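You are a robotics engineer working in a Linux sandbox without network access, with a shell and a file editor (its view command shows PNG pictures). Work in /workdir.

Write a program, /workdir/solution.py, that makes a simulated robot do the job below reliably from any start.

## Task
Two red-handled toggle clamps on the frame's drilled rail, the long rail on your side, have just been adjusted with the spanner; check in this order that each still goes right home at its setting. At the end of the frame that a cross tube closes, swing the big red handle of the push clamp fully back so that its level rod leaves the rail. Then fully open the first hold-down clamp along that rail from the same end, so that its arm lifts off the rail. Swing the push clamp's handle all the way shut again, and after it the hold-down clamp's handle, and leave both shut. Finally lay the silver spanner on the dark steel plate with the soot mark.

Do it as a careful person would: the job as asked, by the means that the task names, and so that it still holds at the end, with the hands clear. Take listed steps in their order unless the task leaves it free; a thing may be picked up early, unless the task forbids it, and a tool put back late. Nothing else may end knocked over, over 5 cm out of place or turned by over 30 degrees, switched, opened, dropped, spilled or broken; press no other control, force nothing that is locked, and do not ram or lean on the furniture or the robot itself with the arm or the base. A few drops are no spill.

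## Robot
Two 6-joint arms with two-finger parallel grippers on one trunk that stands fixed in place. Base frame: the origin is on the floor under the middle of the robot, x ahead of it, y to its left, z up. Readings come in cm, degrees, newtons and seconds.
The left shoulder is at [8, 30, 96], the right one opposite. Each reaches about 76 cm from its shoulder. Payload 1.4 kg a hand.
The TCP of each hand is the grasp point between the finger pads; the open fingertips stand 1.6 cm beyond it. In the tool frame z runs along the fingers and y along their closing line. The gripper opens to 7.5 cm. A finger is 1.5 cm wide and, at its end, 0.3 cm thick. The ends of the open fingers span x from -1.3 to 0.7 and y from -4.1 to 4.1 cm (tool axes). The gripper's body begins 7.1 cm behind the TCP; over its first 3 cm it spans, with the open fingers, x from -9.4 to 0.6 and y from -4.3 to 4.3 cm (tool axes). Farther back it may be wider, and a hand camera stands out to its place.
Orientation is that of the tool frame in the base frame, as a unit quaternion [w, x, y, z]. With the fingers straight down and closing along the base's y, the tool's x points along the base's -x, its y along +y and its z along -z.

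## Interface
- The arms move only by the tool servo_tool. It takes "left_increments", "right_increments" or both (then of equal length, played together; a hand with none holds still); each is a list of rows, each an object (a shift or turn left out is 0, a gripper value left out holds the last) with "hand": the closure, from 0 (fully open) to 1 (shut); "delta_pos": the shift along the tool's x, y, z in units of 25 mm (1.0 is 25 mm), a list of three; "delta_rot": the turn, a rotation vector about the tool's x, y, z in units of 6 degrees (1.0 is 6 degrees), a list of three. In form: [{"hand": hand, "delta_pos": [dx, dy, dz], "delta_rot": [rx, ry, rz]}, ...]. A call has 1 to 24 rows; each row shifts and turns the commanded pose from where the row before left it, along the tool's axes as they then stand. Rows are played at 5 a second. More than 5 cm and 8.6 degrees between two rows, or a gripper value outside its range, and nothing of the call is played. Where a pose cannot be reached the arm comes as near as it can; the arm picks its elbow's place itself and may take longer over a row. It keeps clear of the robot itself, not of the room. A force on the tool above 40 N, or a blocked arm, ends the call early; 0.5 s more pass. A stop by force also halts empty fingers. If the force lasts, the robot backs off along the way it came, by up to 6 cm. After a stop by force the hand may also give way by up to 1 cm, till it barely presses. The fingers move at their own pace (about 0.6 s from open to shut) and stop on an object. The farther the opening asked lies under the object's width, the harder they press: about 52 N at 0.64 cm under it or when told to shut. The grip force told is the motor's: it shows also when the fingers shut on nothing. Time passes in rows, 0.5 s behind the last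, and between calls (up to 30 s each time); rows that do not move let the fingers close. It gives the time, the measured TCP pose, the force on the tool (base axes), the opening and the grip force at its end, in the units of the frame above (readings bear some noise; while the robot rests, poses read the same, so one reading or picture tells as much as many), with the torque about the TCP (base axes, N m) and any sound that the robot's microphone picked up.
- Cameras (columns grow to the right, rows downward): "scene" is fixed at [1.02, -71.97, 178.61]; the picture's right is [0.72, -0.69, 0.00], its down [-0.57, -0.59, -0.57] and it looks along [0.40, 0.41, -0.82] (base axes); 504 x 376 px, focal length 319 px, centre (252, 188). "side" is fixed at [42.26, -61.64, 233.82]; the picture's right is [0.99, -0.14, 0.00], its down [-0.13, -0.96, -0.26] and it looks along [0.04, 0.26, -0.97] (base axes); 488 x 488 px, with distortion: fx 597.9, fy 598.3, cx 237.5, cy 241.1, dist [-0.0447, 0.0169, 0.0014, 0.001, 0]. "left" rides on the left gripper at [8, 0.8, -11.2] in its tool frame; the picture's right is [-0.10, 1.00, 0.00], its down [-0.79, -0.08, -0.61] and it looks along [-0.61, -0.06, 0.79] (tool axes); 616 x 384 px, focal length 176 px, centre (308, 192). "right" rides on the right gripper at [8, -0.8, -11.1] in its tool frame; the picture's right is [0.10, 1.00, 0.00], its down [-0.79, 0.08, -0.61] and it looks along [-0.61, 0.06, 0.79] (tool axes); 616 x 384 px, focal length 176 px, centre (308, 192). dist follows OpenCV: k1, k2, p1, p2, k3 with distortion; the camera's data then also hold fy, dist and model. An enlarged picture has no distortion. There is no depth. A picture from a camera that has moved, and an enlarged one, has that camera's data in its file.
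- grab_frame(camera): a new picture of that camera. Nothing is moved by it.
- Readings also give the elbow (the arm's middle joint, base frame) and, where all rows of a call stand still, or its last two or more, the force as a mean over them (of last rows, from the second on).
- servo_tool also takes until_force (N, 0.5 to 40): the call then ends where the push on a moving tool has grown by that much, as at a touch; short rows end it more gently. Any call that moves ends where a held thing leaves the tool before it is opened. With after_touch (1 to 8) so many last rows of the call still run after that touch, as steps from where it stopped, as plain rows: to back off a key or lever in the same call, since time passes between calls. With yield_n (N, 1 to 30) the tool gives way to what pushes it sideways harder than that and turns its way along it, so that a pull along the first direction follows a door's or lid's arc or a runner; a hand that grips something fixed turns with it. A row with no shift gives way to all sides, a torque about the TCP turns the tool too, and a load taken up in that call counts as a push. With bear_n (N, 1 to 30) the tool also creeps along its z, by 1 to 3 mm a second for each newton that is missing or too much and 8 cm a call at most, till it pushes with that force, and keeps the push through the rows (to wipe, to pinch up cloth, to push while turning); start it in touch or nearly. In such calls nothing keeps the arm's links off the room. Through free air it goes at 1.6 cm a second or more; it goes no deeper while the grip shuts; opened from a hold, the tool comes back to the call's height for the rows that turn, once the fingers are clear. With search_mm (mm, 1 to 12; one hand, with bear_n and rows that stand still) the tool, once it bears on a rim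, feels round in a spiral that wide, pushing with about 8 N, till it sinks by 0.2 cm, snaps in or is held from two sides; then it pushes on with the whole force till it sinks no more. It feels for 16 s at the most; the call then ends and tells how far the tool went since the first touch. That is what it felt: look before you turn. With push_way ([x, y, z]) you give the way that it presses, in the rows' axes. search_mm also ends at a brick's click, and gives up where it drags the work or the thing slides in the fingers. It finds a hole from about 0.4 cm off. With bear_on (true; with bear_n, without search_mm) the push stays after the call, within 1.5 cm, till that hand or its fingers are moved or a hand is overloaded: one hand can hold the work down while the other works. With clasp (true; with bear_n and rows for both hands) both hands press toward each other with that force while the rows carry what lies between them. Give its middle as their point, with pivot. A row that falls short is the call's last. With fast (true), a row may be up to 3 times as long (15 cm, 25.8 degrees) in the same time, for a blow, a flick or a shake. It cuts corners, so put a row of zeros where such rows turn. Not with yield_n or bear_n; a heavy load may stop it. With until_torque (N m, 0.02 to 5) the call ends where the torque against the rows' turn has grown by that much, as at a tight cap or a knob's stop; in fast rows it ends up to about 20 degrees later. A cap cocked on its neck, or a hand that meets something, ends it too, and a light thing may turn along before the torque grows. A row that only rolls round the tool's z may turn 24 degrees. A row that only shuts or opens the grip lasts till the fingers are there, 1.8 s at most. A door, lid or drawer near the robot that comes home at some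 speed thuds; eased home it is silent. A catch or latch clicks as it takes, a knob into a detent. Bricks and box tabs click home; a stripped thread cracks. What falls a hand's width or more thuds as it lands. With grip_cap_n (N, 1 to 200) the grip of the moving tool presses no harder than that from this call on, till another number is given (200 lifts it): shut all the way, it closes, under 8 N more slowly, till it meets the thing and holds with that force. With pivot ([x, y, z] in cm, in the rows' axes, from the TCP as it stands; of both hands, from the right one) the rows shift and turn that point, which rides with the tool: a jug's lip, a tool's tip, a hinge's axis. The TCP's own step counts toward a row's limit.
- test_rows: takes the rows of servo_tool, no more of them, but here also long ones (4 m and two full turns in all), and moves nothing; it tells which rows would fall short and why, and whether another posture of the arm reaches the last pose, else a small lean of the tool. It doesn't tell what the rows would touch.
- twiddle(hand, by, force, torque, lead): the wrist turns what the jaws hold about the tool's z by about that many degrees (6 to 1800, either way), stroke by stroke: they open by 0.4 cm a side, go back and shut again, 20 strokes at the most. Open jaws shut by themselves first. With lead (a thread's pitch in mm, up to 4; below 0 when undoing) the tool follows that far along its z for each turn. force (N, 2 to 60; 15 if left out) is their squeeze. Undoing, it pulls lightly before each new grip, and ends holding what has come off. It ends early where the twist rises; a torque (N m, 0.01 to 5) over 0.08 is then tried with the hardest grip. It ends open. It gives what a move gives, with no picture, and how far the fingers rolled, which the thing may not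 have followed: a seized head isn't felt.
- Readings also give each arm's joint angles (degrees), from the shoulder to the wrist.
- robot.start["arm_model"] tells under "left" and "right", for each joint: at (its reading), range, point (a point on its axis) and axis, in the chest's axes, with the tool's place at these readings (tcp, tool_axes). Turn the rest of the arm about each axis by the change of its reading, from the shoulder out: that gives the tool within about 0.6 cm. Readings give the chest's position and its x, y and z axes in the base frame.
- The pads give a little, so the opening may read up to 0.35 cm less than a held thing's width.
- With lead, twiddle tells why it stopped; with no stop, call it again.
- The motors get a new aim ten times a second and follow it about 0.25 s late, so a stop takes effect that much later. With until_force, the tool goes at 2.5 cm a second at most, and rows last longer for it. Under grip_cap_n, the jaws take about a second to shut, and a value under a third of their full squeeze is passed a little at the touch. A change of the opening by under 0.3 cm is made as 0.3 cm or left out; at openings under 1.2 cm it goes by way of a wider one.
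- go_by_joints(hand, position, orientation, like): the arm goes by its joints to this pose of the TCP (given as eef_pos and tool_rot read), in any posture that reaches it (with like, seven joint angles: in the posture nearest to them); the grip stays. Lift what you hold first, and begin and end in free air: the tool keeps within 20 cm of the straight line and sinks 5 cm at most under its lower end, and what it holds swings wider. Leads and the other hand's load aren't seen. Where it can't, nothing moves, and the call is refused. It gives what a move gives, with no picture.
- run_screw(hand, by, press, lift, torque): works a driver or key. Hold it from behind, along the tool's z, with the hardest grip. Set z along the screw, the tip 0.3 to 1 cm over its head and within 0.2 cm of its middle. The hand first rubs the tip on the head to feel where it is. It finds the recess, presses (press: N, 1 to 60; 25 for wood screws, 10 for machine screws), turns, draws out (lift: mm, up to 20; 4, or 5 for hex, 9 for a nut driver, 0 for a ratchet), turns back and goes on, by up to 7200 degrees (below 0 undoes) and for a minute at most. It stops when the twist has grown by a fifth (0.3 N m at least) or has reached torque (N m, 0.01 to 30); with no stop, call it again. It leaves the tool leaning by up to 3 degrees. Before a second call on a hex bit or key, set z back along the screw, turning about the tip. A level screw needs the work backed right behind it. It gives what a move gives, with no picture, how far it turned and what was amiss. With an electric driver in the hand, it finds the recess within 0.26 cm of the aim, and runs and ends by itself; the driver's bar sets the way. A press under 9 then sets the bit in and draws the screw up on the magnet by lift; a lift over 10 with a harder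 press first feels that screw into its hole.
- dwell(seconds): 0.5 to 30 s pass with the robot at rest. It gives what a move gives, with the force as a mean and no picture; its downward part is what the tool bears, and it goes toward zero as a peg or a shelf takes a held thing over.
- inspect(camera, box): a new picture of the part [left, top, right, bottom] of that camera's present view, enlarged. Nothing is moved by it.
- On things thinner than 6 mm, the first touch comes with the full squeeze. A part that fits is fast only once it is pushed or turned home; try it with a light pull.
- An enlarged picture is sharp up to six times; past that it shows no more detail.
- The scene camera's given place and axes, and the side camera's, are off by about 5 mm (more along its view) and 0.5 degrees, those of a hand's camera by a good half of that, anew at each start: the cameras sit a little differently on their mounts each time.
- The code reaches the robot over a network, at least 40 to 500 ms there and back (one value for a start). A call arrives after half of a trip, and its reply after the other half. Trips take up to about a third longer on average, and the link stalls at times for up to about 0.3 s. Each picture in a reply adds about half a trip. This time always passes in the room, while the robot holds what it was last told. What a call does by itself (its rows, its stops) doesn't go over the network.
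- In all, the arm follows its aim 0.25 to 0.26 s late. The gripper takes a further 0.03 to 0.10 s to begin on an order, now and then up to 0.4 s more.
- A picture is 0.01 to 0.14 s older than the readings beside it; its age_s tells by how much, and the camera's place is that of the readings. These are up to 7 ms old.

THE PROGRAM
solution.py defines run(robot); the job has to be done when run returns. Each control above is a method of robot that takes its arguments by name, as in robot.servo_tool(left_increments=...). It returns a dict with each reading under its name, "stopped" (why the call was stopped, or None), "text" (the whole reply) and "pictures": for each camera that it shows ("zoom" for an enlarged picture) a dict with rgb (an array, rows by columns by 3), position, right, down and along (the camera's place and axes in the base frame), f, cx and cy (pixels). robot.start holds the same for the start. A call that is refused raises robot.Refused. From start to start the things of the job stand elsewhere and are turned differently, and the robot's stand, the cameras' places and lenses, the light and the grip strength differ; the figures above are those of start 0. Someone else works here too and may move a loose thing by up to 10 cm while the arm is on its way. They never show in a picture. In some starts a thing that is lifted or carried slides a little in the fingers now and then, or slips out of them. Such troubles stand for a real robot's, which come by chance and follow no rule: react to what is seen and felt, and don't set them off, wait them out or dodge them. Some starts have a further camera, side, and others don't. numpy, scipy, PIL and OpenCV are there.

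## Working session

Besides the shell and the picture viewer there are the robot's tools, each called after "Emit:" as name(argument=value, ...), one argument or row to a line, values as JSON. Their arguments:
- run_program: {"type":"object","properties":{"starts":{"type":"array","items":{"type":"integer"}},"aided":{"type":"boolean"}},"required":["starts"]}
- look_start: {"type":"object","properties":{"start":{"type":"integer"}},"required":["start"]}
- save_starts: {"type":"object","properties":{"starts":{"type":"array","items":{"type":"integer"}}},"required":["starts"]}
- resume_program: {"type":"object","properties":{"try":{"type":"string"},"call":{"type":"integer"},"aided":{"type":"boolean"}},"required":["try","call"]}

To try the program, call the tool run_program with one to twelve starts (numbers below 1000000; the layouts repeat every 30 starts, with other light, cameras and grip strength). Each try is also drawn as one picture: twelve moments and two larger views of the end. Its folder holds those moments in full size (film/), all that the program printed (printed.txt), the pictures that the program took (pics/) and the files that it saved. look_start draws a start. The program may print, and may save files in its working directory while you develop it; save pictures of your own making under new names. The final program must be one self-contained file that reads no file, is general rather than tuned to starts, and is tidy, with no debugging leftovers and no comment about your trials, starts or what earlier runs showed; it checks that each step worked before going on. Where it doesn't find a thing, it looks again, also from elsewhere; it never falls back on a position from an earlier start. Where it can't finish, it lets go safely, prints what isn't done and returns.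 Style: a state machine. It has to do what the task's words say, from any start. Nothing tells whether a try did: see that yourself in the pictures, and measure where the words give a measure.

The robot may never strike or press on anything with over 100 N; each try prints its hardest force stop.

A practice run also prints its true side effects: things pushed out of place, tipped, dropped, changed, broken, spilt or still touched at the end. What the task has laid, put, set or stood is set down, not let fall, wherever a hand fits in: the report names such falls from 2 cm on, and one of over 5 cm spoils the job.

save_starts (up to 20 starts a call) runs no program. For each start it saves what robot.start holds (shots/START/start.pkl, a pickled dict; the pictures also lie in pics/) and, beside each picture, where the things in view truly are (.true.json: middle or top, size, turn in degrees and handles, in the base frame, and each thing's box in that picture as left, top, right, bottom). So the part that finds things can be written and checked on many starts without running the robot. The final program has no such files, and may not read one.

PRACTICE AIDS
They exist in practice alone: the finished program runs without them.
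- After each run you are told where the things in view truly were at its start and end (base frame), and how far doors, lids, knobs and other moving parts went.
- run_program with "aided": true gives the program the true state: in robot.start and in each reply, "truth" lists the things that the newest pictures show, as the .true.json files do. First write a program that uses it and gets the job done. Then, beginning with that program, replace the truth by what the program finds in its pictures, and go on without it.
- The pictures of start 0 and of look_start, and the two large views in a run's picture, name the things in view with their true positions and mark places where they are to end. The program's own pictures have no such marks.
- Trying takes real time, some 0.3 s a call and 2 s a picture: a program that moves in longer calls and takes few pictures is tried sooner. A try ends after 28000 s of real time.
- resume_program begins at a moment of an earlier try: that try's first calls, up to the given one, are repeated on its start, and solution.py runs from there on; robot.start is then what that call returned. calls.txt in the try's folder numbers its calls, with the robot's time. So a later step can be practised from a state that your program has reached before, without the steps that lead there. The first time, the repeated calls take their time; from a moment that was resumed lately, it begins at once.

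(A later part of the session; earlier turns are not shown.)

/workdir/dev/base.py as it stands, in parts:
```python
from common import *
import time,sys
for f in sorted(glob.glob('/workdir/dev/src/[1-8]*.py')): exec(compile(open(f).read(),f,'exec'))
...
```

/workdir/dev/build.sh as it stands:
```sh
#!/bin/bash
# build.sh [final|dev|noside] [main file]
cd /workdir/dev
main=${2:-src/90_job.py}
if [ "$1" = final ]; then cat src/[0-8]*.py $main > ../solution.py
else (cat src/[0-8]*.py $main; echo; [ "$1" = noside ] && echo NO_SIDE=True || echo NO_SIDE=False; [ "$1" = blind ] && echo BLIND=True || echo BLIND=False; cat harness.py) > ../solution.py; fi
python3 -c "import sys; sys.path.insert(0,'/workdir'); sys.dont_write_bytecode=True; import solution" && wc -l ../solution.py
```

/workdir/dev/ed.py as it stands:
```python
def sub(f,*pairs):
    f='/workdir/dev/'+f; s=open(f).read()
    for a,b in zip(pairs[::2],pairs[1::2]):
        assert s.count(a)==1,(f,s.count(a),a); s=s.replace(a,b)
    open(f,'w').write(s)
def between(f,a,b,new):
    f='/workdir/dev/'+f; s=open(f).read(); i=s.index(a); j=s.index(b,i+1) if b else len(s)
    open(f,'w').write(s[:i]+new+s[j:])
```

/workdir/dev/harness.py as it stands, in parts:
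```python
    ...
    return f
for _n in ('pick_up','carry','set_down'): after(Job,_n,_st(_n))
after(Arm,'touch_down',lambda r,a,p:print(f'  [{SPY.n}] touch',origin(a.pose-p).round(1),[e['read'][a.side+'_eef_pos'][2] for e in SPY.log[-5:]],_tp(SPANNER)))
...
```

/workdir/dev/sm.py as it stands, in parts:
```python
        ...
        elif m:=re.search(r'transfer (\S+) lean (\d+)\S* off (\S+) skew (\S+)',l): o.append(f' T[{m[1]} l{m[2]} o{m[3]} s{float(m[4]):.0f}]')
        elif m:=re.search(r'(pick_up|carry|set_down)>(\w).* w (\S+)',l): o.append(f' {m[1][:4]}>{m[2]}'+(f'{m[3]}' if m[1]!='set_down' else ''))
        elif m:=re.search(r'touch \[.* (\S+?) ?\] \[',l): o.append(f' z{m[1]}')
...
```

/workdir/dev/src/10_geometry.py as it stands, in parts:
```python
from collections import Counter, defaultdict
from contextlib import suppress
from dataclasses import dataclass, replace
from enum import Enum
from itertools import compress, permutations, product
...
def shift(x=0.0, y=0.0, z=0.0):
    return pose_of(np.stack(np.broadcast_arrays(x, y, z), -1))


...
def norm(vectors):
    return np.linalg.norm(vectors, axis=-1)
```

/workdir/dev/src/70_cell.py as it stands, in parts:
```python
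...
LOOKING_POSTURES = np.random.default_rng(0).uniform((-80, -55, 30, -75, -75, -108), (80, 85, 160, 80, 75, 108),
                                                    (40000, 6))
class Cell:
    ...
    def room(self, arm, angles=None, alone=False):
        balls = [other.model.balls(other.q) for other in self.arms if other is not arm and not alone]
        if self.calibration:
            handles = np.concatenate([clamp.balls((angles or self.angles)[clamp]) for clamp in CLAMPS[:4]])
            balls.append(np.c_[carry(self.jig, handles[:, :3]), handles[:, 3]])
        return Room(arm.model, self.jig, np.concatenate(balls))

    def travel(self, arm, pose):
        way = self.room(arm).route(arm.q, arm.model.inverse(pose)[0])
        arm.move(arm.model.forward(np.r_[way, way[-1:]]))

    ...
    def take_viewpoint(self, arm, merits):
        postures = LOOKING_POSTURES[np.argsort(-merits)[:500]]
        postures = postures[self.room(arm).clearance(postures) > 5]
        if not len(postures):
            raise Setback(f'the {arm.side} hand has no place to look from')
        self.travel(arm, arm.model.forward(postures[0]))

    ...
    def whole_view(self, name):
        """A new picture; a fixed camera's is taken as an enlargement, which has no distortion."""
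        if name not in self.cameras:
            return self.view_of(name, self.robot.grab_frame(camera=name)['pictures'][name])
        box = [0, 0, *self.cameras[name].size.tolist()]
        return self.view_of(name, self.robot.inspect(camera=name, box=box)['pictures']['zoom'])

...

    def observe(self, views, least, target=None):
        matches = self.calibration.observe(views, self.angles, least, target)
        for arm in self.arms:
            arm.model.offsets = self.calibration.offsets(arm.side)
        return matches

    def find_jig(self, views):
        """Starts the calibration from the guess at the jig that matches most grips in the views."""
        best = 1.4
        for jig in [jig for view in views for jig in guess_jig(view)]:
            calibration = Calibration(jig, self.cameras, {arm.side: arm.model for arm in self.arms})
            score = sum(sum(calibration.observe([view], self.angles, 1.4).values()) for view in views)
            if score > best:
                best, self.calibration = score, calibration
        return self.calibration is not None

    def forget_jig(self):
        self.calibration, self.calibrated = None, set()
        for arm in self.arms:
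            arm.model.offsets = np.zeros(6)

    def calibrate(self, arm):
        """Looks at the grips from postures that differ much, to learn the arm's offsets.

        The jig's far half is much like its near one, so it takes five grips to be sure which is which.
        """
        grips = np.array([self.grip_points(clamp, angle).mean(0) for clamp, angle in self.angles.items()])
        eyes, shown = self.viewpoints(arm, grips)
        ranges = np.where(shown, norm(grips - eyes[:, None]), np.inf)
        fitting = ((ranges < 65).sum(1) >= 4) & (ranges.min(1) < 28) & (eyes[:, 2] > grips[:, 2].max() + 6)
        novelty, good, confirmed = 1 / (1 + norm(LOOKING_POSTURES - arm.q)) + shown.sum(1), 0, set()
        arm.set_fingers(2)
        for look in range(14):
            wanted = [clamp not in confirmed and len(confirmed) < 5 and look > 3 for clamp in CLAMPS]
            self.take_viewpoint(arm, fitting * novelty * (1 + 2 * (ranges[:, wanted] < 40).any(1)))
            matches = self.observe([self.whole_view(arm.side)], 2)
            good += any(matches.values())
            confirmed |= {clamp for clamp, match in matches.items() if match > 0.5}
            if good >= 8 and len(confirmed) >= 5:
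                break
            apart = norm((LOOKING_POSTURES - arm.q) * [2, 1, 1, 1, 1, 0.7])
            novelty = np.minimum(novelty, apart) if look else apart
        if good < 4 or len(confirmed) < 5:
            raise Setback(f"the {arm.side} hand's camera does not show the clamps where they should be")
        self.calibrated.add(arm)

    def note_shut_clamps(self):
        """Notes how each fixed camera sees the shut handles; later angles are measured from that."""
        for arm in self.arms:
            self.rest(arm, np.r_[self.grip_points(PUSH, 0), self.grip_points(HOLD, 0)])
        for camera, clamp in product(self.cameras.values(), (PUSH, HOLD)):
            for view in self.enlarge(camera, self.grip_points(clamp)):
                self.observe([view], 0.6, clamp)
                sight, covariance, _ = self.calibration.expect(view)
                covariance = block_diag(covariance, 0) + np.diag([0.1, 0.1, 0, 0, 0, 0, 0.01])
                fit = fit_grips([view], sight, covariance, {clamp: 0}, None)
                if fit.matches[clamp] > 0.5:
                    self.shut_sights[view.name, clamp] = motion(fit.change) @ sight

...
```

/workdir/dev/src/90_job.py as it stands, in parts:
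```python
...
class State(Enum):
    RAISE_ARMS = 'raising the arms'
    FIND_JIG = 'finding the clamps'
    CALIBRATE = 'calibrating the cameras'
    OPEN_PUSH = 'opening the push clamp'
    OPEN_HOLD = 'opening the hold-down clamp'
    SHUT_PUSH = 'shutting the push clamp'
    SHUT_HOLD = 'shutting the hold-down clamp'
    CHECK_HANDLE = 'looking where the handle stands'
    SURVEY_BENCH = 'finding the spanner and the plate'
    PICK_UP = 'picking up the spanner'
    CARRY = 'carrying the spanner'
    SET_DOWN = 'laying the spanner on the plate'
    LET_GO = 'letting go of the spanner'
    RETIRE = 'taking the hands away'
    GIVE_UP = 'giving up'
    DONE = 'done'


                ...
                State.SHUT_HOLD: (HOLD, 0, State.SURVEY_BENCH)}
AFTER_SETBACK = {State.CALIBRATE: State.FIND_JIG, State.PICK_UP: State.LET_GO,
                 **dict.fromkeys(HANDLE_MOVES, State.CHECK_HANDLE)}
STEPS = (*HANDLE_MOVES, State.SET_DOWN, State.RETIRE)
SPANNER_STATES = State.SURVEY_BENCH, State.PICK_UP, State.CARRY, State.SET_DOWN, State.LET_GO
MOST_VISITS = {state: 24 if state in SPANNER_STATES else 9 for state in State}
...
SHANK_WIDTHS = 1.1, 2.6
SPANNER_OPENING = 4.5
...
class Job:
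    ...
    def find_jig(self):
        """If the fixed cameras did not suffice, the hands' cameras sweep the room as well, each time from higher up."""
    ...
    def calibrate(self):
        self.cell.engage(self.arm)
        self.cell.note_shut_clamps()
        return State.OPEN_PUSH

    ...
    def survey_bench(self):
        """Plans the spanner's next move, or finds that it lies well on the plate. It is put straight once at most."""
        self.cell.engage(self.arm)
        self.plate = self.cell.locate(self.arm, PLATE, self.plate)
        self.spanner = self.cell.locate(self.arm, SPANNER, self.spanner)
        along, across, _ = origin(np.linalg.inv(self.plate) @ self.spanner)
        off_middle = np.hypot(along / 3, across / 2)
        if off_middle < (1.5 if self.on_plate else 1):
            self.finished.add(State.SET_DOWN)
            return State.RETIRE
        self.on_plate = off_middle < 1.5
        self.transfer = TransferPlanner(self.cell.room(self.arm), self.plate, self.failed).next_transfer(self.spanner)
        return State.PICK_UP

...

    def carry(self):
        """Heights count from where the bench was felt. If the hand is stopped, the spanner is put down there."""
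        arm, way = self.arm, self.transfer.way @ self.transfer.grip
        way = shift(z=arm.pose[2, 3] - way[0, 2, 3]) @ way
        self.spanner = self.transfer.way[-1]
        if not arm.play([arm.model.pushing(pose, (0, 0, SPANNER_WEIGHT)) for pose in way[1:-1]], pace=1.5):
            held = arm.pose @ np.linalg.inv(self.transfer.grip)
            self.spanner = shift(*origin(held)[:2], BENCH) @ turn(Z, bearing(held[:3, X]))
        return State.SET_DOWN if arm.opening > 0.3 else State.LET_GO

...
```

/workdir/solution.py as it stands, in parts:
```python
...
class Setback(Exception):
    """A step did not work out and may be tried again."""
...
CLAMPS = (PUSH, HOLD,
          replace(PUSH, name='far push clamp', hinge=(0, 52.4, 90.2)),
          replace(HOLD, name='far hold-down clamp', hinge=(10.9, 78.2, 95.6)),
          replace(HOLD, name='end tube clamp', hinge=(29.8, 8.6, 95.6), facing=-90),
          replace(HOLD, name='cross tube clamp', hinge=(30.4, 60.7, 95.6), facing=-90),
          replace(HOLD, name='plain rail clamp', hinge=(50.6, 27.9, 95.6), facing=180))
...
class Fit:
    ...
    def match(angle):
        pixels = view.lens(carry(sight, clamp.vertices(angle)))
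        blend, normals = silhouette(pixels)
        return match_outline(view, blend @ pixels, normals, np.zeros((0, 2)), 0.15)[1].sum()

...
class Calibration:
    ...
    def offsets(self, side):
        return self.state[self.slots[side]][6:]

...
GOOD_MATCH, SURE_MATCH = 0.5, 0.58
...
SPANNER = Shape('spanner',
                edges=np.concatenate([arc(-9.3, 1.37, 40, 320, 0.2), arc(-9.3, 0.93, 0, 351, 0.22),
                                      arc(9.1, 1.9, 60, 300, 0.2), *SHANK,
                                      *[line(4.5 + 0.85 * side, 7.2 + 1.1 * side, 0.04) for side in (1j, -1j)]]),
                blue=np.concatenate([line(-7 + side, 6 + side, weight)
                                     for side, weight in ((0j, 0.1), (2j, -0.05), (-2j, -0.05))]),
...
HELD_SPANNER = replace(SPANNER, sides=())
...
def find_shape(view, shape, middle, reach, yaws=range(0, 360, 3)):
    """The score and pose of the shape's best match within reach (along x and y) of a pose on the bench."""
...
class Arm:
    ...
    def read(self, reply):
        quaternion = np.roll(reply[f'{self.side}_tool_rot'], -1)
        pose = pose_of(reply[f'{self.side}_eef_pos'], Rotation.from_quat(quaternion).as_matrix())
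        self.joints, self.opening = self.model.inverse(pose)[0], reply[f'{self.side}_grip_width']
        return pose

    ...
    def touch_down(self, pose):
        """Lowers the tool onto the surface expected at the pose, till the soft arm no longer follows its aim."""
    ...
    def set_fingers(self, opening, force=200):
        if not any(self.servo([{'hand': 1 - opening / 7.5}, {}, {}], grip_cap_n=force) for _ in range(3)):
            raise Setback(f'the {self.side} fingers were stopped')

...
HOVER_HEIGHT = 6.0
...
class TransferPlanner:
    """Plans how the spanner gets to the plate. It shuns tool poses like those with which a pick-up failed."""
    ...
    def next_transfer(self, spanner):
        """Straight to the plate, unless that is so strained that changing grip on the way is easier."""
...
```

```bash
cd /workdir/dev; python3 - <<'E'
from ed import *
sub('src/00_about.py','from contextlib import suppress\n','from contextlib import suppress\nfrom copy import copy\n')
between('src/70_cell.py','    def observe(self, views, least, target=None):','    def find_jig(self, views):','''    def adopt(self, calibration):
        self.calibration = calibration
        for arm in self.arms:
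            arm.model.offsets = calibration.offsets(arm.side) if calibration else np.zeros(6)

    def observe(self, views, least, target):
        matches = self.calibration.observe(views, self.angles, least, target)
        self.adopt(self.calibration)
        return matches

    def relearn(self, earlier, views):
        """Adds the views to an earlier calibration; tells how well each grip matches in each of them.

        A poor match at the beginning would mislead all later ones, so each view is tried as the first.
        """
        outcomes = []
        for first in range(len(views)):
            calibration = copy(earlier)
            matches = [calibration.observe([view], self.angles, 2) for view in views[first:] + views[:first]]
            outcomes.append((np.array([[match[clamp] for clamp in CLAMPS] for match in matches]), calibration))
        matches, calibration = max(outcomes, key=lambda outcome: outcome[0].sum())
        self.adopt(calibration)
        return matches

''')
between('src/70_cell.py','    def forget_jig(self):','    def calibrate(self, arm):','''    def forget_jig(self):
        self.adopt(None)
        self.calibrated.clear()

''')
between('src/70_cell.py','        fitting = ((ranges < 65)','        self.calibrated.add(arm)','''        fitting = (((ranges < 65).sum(1) >= 4) * (eyes[:, 2] > grips[:, 2].max() + 6)
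                   * np.clip((42 - ranges.min(1)) / 14, 0, 1))
        novelty, wanted = 1 / (1 + norm(LOOKING_POSTURES - arm.q)) + shown.sum(1), []
        earlier, views = self.calibration, []
        arm.set_fingers(2)
        for look in range(14):
            self.take_viewpoint(arm, fitting * novelty * (1 + 2 * (ranges[:, wanted] < 40).any(1)))
            views.append(self.whole_view(arm.side))
            matches = self.relearn(earlier, views)
            good, confirmed = matches.any(1).sum(), (matches > 0.5).any(0)
            if good >= 8 and confirmed.sum() >= 5:
                break
            wanted = ~confirmed if look > 2 and confirmed.sum() < 5 else []
            apart = norm((LOOKING_POSTURES - arm.q) * [2, 1, 1, 1, 1, 0.7])
            novelty = np.minimum(novelty, apart) if look else apart
        if good < 4 or confirmed.sum() < 5:
            raise Setback(f"the {arm.side} hand's camera does not show the clamps where they should be")
''')
f='src/90_job.py'
sub(f,"    PICK_UP = 'picking","    HOVER = 'bringing the hand over the spanner'\n    PICK_UP = 'picking",
"AFTER_SETBACK = {State.CALIBRATE: State.FIND_JIG, State.PICK_UP: State.LET_GO,","AFTER_SETBACK = {State.CALIBRATE: State.FIND_JIG, State.HOVER: State.SURVEY_BENCH, State.PICK_UP: State.LET_GO,",
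"State.SURVEY_BENCH, State.PICK_UP, State.CARRY","State.SURVEY_BENCH, State.HOVER, State.PICK_UP, State.CARRY",
'"""Plans the spanner\'s next move, or finds that it lies well on the plate. It is put straight once at most."""','"""Finds both, and whether the spanner lies well on the plate. It is put straight once at most."""')
between(f,"        self.transfer = TransferPlanner(","    def carry(self):",'''        return State.HOVER

    def hover(self):
        """Plans the spanner's next move and, since it may be moved at any time, looks at it from just above.

        If it shows clearly a little way off, the move is planned anew; otherwise the whole bench is searched again.
        """
        arm, expected, self.spanner = self.arm, self.spanner, None
        self.transfer = TransferPlanner(self.cell.room(arm), self.plate, self.failed).next_transfer(expected)
        grip = self.transfer.way[0] @ self.transfer.grip
        self.failed.append(grip)
        arm.set_fingers(SPANNER_OPENING)
        self.cell.travel(arm, shift(z=HOVER_HEIGHT) @ grip)
        view = self.cell.whole_view(arm.side)
        there, _ = find_shape(view, SPANNER, expected, (2, 1), yaws=(-3, 0, 3))
        nearby, pose = find_shape(view, SPANNER, expected, (10, 6), yaws=range(-15, 16, 3))
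        if there > max(GOOD_MATCH / 3, nearby - 0.08):
            return State.PICK_UP
        if nearby < 0.9 * GOOD_MATCH or self.visits[State.HOVER] % 4 == 0:
            return State.SURVEY_BENCH
        self.spanner = pose
        self.failed.pop()
        return State.HOVER

    def pick_up(self):
        """The grip counts as failed unless it has the shank's width and the camera shows it at the planned place."""
        arm, spanner = self.arm, self.transfer.way[0]
        arm.touch_down(spanner @ self.transfer.grip)
        arm.set_fingers(0)
        if not SHANK_WIDTHS[0] < arm.opening < SHANK_WIDTHS[1]:
            raise Setback("the fingers missed the spanner's shank")
        view = self.cell.whole_view(arm.side)
        there, along = (find_shape(view, HELD_SPANNER, spanner, (reach, 1), yaws=(-3, 0, 3))[0] for reach in (4, 10))
        if there <= max(0, along - 0.08):
            raise Setback('the fingers hold the spanner at the wrong place')
        self.failed.pop()
        return State.CARRY

''')
sub('harness.py',"('pick_up','carry','set_down')","('hover','pick_up','carry','set_down')")
sub('sm.py',"(pick_up|carry|set_down)","(hover|pick_up|carry|set_down)")
E
sed -i 's/^import time,sys/import time,sys\nexec(open("\/workdir\/dev\/src\/00_about.py").read())/' base.py; head -8 src/10_geometry.py; cat src/00_about.py; ./build.sh dev
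# stress test for the hover correction: keep the old (poor) calibration for this start
python3 - <<'E'
old=open('/workdir/dev/final_032.py').read(); i=old.index('    def calibrate(self, arm):'); j=old.index('    def note_shut_clamps')
import textwrap
open('/workdir/solution.py','a').write('\n'+textwrap.dedent(old[i:j]).replace('], 2)\n','], 2, None)\n')+'Cell.calibrate=calibrate\nafter(Cell,"calibrate",_cal)\nMOST_VISITS[State.SURVEY_BENCH]=8\n')
E
tail -22 ../solution.py
```

```text
from collections import Counter, defaultdict
from contextlib import suppress
from dataclasses import dataclass, replace
from enum import Enum
from itertools import compress, permutations, product

import cv2
import numpy as np
"""Checks two toggle clamps of a welding jig, then lays the spanner on the sooty plate.

The jig is found by its red grips, which also serve to calibrate the cameras and the arms. Each handle
is led along its arc till it stands, and its angle is then measured in a picture. The spanner and the
plate are found by their outlines. Job, at the end, is the state machine that runs it all.
"""
1546 ../solution.py
    eyes, shown = self.viewpoints(arm, grips)
    ranges = np.where(shown, norm(grips - eyes[:, None]), np.inf)
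    fitting = ((ranges < 65).sum(1) >= 4) & (ranges.min(1) < 28) & (eyes[:, 2] > grips[:, 2].max() + 6)
    novelty, good, confirmed = 1 / (1 + norm(LOOKING_POSTURES - arm.q)) + shown.sum(1), 0, set()
    arm.set_fingers(2)
    for look in range(14):
        wanted = [clamp not in confirmed and len(confirmed) < 5 and look > 3 for clamp in CLAMPS]
        self.take_viewpoint(arm, fitting * novelty * (1 + 2 * (ranges[:, wanted] < 40).any(1)))
        matches = self.observe([self.whole_view(arm.side)], 2, None)
        good += any(matches.values())
        confirmed |= {clamp for clamp, match in matches.items() if match > 0.5}
        if good >= 8 and len(confirmed) >= 5:
            break
        apart = norm((LOOKING_POSTURES - arm.q) * [2, 1, 1, 1, 1, 0.7])
        novelty = np.minimum(novelty, apart) if look else apart
    if good < 4 or len(confirmed) < 5:
        raise Setback(f"the {arm.side} hand's camera does not show the clamps where they should be")
    self.calibrated.add(arm)

Cell.calibrate=calibrate
after(Cell,"calibrate",_cal)
MOST_VISITS[State.SURVEY_BENCH]=8Traceback (most recent call last):
  File "<stdin>", line 2, in <module>
  File "/workdir/dev/ed.py", line 4, in sub
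    assert s.count(a)==1,(f,s.count(a),a); s=s.replace(a,b)
           ^^^^^^^^^^^^^
AssertionError: ('/workdir/dev/src/00_about.py', 0, 'from contextlib import suppress\n')
```

```bash
cd /workdir/dev; sed -i '/00_about/d' base.py; cat > e9.py <<'E'
from ed import *
sub('src/10_geometry.py','from contextlib import suppress\n','from contextlib import suppress\nfrom copy import copy\n')
between('src/70_cell.py','    def observe(self, views, least, target=None):','    def find_jig(self, views):','''    def adopt(self, calibration):
        self.calibration = calibration
        for arm in self.arms:
            arm.model.offsets = calibration.offsets(arm.side) if calibration else np.zeros(6)

    def observe(self, views, least, target):
        matches = self.calibration.observe(views, self.angles, least, target)
        self.adopt(self.calibration)
        return matches

    def relearn(self, earlier, views):
        """Adds the views to an earlier calibration; tells how well each grip matches in each of them.

        A poor match at the beginning would mislead all later ones, so each view is tried as the first.
        """
        outcomes = []
        for first in range(len(views)):
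            calibration = copy(earlier)
            matches = [calibration.observe([view], self.angles, 2) for view in views[first:] + views[:first]]
            outcomes.append((np.array([[match[clamp] for clamp in CLAMPS] for match in matches]), calibration))
        matches, calibration = max(outcomes, key=lambda outcome: outcome[0].sum())
        self.adopt(calibration)
        return matches

''')
between('src/70_cell.py','    def forget_jig(self):','    def calibrate(self, arm):','''    def forget_jig(self):
        self.adopt(None)
        self.calibrated.clear()

''')
between('src/70_cell.py','        fitting = ((ranges < 65)','        self.calibrated.add(arm)','''        fitting = (((ranges < 65).sum(1) >= 4) * (eyes[:, 2] > grips[:, 2].max() + 6)
                   * np.clip((42 - ranges.min(1)) / 14, 0, 1))
        novelty, wanted = 1 / (1 + norm(LOOKING_POSTURES - arm.q)) + shown.sum(1), []
        earlier, views = self.calibration, []
        arm.set_fingers(2)
        for look in range(14):
            self.take_viewpoint(arm, fitting * novelty * (1 + 2 * (ranges[:, wanted] < 40).any(1)))
            views.append(self.whole_view(arm.side))
            matches = self.relearn(earlier, views)
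            good, confirmed = matches.any(1).sum(), (matches > 0.5).any(0)
            if good >= 8 and confirmed.sum() >= 5:
                break
            wanted = ~confirmed if look > 2 and confirmed.sum() < 5 else []
            apart = norm((LOOKING_POSTURES - arm.q) * [2, 1, 1, 1, 1, 0.7])
            novelty = np.minimum(novelty, apart) if look else apart
        if good < 4 or confirmed.sum() < 5:
            raise Setback(f"the {arm.side} hand's camera does not show the clamps where they should be")
''')
f='src/90_job.py'
sub(f,"    PICK_UP = 'picking","    HOVER = 'bringing the hand over the spanner'\n    PICK_UP = 'picking",
"AFTER_SETBACK = {State.CALIBRATE: State.FIND_JIG, State.PICK_UP: State.LET_GO,","AFTER_SETBACK = {State.CALIBRATE: State.FIND_JIG, State.HOVER: State.SURVEY_BENCH, State.PICK_UP: State.LET_GO,",
"State.SURVEY_BENCH, State.PICK_UP, State.CARRY","State.SURVEY_BENCH, State.HOVER, State.PICK_UP, State.CARRY",
'"""Plans the spanner\'s next move, or finds that it lies well on the plate. It is put straight once at most."""','"""Finds the two, and whether the spanner lies well on the plate. It is put straight once at most."""')
between(f,"        self.transfer = TransferPlanner(","    def carry(self):",'''        return State.HOVER

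    def hover(self):
        """Plans the spanner's next move and, since it may be moved at any time, looks at it from just above.

        If it shows clearly a little way off, the move is planned anew; otherwise the whole bench is searched again.
        """
        arm, expected, self.spanner = self.arm, self.spanner, None
        self.transfer = TransferPlanner(self.cell.room(arm), self.plate, self.failed).next_transfer(expected)
        grip = self.transfer.way[0] @ self.transfer.grip
        self.failed.append(grip)
        arm.set_fingers(SPANNER_OPENING)
        self.cell.travel(arm, shift(z=HOVER_HEIGHT) @ grip)
        view = self.cell.whole_view(arm.side)
        there, _ = find_shape(view, SPANNER, expected, (2, 1), yaws=(-3, 0, 3))
        nearby, pose = find_shape(view, SPANNER, expected, (10, 6), yaws=range(-15, 16, 3))
        if there > max(GOOD_MATCH / 3, nearby - 0.08):
            return State.PICK_UP
        if nearby < 0.9 * GOOD_MATCH or self.visits[State.HOVER] % 4 == 0:
            return State.SURVEY_BENCH
        self.spanner = pose
        self.failed.pop()
        return State.HOVER

    def pick_up(self):
        """The grip counts as failed unless it has the shank's width and the camera shows it at the planned place."""
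        arm, spanner = self.arm, self.transfer.way[0]
        arm.touch_down(spanner @ self.transfer.grip)
        arm.set_fingers(0)
        if not SHANK_WIDTHS[0] < arm.opening < SHANK_WIDTHS[1]:
            raise Setback("the fingers missed the spanner's shank")
        view = self.cell.whole_view(arm.side)
        there, along = (find_shape(view, HELD_SPANNER, spanner, (reach, 1), yaws=(-3, 0, 3))[0] for reach in (4, 10))
        if there <= max(0, along - 0.08):
            raise Setback('the fingers hold the spanner at the wrong place')
        self.failed.pop()
        return State.CARRY

''')
sub('harness.py',"('pick_up','carry','set_down')","('hover','pick_up','carry','set_down')")
sub('sm.py',"(pick_up|carry|set_down)","(hover|pick_up|carry|set_down)")
E
python3 e9.py && ./build.sh dev && python3 - <<'E'
# stress test for the hover correction: keep the old (poor) calibration for this start
old=open('/workdir/dev/final_032.py').read(); i=old.index('    def calibrate(self, arm):'); j=old.index('    def note_shut_clamps')
import textwrap
open('/workdir/solution.py','a').write('\n'+textwrap.dedent(old[i:j]).replace('], 2)\n','], 2, None)\n')+'Cell.calibrate=calibrate\nafter(Cell,"calibrate",_cal)\nMOST_VISITS[State.SURVEY_BENCH]=8\n')
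E
grep -c "def hover" ../solution.py
```

```text
1571 ../solution.py
1
```

Emit:
run_program(
  starts=[150000],
  aided=true,
)

```text
start 150000: the program ran to its end; ended at 532 s after 281 calls; force stops 0; side effects: none; picture: runs/035_start150000/film.png
truly, at the start (base frame, cm): near push clamp middle [65.7, -32.6, 95.4], turned to -0.0 degrees (shut 0.0, open 115.0); drilled rail near clamp middle [66.3, -4.6, 96.2], turned to -0.0 degrees (shut 0.0, open 62.0); spanner middle [22.7, -53.3, 76.4], turned 79.0 degrees; wide test plate middle [67.5, -46.3, 76.2], turned -32.0 degrees; far push clamp middle [65.7, 19.8, 95.4], turned to -0.0 degrees (shut 0.0, open 115.0); near push clamp plunger middle [68.4, -32.6, 91.2], slid to 0.04 (shut 0.0, open 3.0); far push clamp plunger middle [68.4, 19.8, 91.2], slid to 0.04 (shut 0.0, open 3.0); drilled rail far clamp middle [66.3, 45.6, 96.2], turned to -0.0 degrees (shut 0.0, open 62.0); tape measure middle [13.0, -53.0, 79.3], turned 30.0 degrees; drilled steel rail middle [76.6, 40.5, 91.0], turned 0.0 degrees; drilled rail far clamp bar middle [75.4, 45.6, 96.7], turned to 0.0 degrees (shut 0.0, open 90.0); anti-spatter spray trigger middle [4.9, -53.0, 94.0], turned to -0.0 degrees (shut 0.0, open 20.0); rubber mallet middle [32.0, -71.0, 78.9], turned 0.0 degrees; degreaser spray trigger middle [13.1, -63.5, 94.0], turned to -0.0 degrees (shut 0.0, open 20.0); drilled rail near clamp bar middle [75.1, -4.6, 96.2], turned to 0.0 degrees (shut 0.0, open 90.0)
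truly, at the end (base frame, cm): near push clamp middle [65.7, -32.6, 95.4], turned to -0.0 degrees (shut 0.0, open 115.0); drilled rail near clamp middle [66.3, -4.6, 96.2], turned to -0.0 degrees (shut 0.0, open 62.0); spanner middle [67.0, -47.3, 76.7], turned 150.0 degrees; wide test plate middle [67.5, -46.4, 76.2], turned -32.0 degrees; degreaser spray trigger middle [13.1, -63.5, 94.0], turned to -0.0 degrees (shut 0.0, open 20.0); anti-spatter spray trigger middle [4.9, -53.0, 94.0], turned to -0.0 degrees (shut 0.0, open 20.0); degreaser spray middle [10.0, -63.5, 87.2], turned -180.0 degrees; anti-spatter spray middle [2.0, -54.0, 87.2], turned -160.0 degrees; tape measure middle [13.0, -53.0, 79.3], turned 30.0 degrees; drilled rail far clamp middle [66.3, 45.6, 96.2], turned to -0.0 degrees (shut 0.0, open 62.0); shop rag middle [7.2, -77.7, 76.3], its own corners [[0.0, -85.7, 76.3], [14.8, -84.8, 76.3], [14.2, -70.1, 76.6], [-0.5, -70.9, 76.3]], 100% lying open
truly, parts that move: near push clamp turns from 0 (shut) to 115 (open) degrees: -0 at the start, -0 to 115 on the way, -0 at the end; drilled rail near clamp turns from 0 (shut) to 62 (open) degrees: -0 at the start, -0 to 62 on the way, -0 at the end; far push clamp turns from 0 (shut) to 115 (open) degrees: -0 at the start, -0 to -0 on the way, -0 at the end; near push clamp plunger slides from 0 (shut) to 30 (open) mm: 0.4 at the start, 0.4 to 30 on the way, 0.4 at the end; far push clamp plunger slides from 0 (shut) to 30 (open) mm: 0.4 at the start, 0.4 to 0.4 on the way, 0.4 at the end; drilled rail far clamp turns from 0 (shut) to 62 (open) degrees: -0 at the start, -0 to -0 on the way, -0 at the end; drilled rail far clamp bar turns from 0 (shut) to 90 (open) degrees: 0 at the start, 0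 to 0 on the way, 0 at the end; anti-spatter spray trigger turns from 0 (shut) to 20 (open) degrees: -0 at the start, -0 to -0 on the way, -0 at the end
```

```bash
cd /workdir/dev; python3 sm.py 035; grep -E "find spanner right|transfer|hover|pick_up|carry|set_down" ../runs/035_start150000/printed.txt | cut -c1-130; ./build.sh dev
```

```text
150000: rP>115 rH>16 rH>62 rPbb>-0 rHb>6 rH>-0 p.80 p.73 P.80 s.65 s.68 S.76*3 T[c2.42 l12 o2.0 s22] S.08*5 S.72 hove>H4.54 T[c0.76 l36 o2.0 s0] S.63 S.63 hove>P4.54 z0. S.50 S.49 pick>C1.76 carr>S1.76 z-0.4 set_>L P.67 S.78 calls 281 time 531.4 cpu 31
  [235] find spanner right 0.76 [ 20.3 -55.8] 81 ([22.7, -53.3, 76.4], 79.0, 1)
[235] t441 transfer c2.42 lean 12.0 off 2.0 skew 22.0 to [ 40.5 -51.9  76. ] 140.0
  [239] find spanner right 0.08 [ 19.7 -56.9] 84 ([22.7, -53.3, 76.4], 79.0, 1)
  [239] find spanner right 0.72 [ 23.3 -53. ] 81 ([22.7, -53.3, 76.4], 79.0, 1)
[239] hover>HOVER [ 20.3 -53.7  82.2] w 4.54 ([22.7, -53.3, 76.4], 79.0, 1)
[239] t456 transfer c0.76 lean 36.0 off 2.0 skew 0.0 to [ 66.9 -46.3  76.4] 150.0
  [243] find spanner right 0.63 [ 22.7 -54.5] 81 ([22.7, -53.3, 76.4], 79.0, 1)
  [243] find spanner right 0.63 [ 22.7 -54.5] 81 ([22.7, -53.3, 76.4], 79.0, 1)
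[243] hover>PICK_UP [ 24.1 -51.2  82.2] w 4.54 ([22.7, -53.3, 76.4], 79.0, 1)
  [255] find spanner right 0.50 [ 22.7 -52.3] 84 ([22.1, -53.3, 76.5], 81.0, 1)
  [255] find spanner right 0.49 [ 22.7 -52.3] 84 ([22.1, -53.3, 76.5], 81.0, 1)
[255] pick_up>CARRY [ 22.4 -51.1  76. ] w 1.76 ([22.1, -53.3, 76.5], 81.0, 1)
[257] carry>SET_DOWN [ 64.8 -45.4  78.7] w 1.76 ([65.9, -47.3, 79.6], 150.0, 2)
[268] set_down>LET_GO [ 65.8 -45.4  76. ] w 1.76 ([67.0, -47.2, 76.9], 149.0, 3)
  [278] find spanner right 0.78 [ 66.9 -46.9] 150 ([67.0, -47.3, 76.7], 150.0, 0)
1571 ../solution.py
```

```bash
cd /workdir/dev; ./build.sh dev; tail -2 ../solution.py
```

```text
1571 ../solution.py
    pickle.dump(SHOTS,open('shots.pkl','wb'))
after(None,'find_shape',_keep)
```

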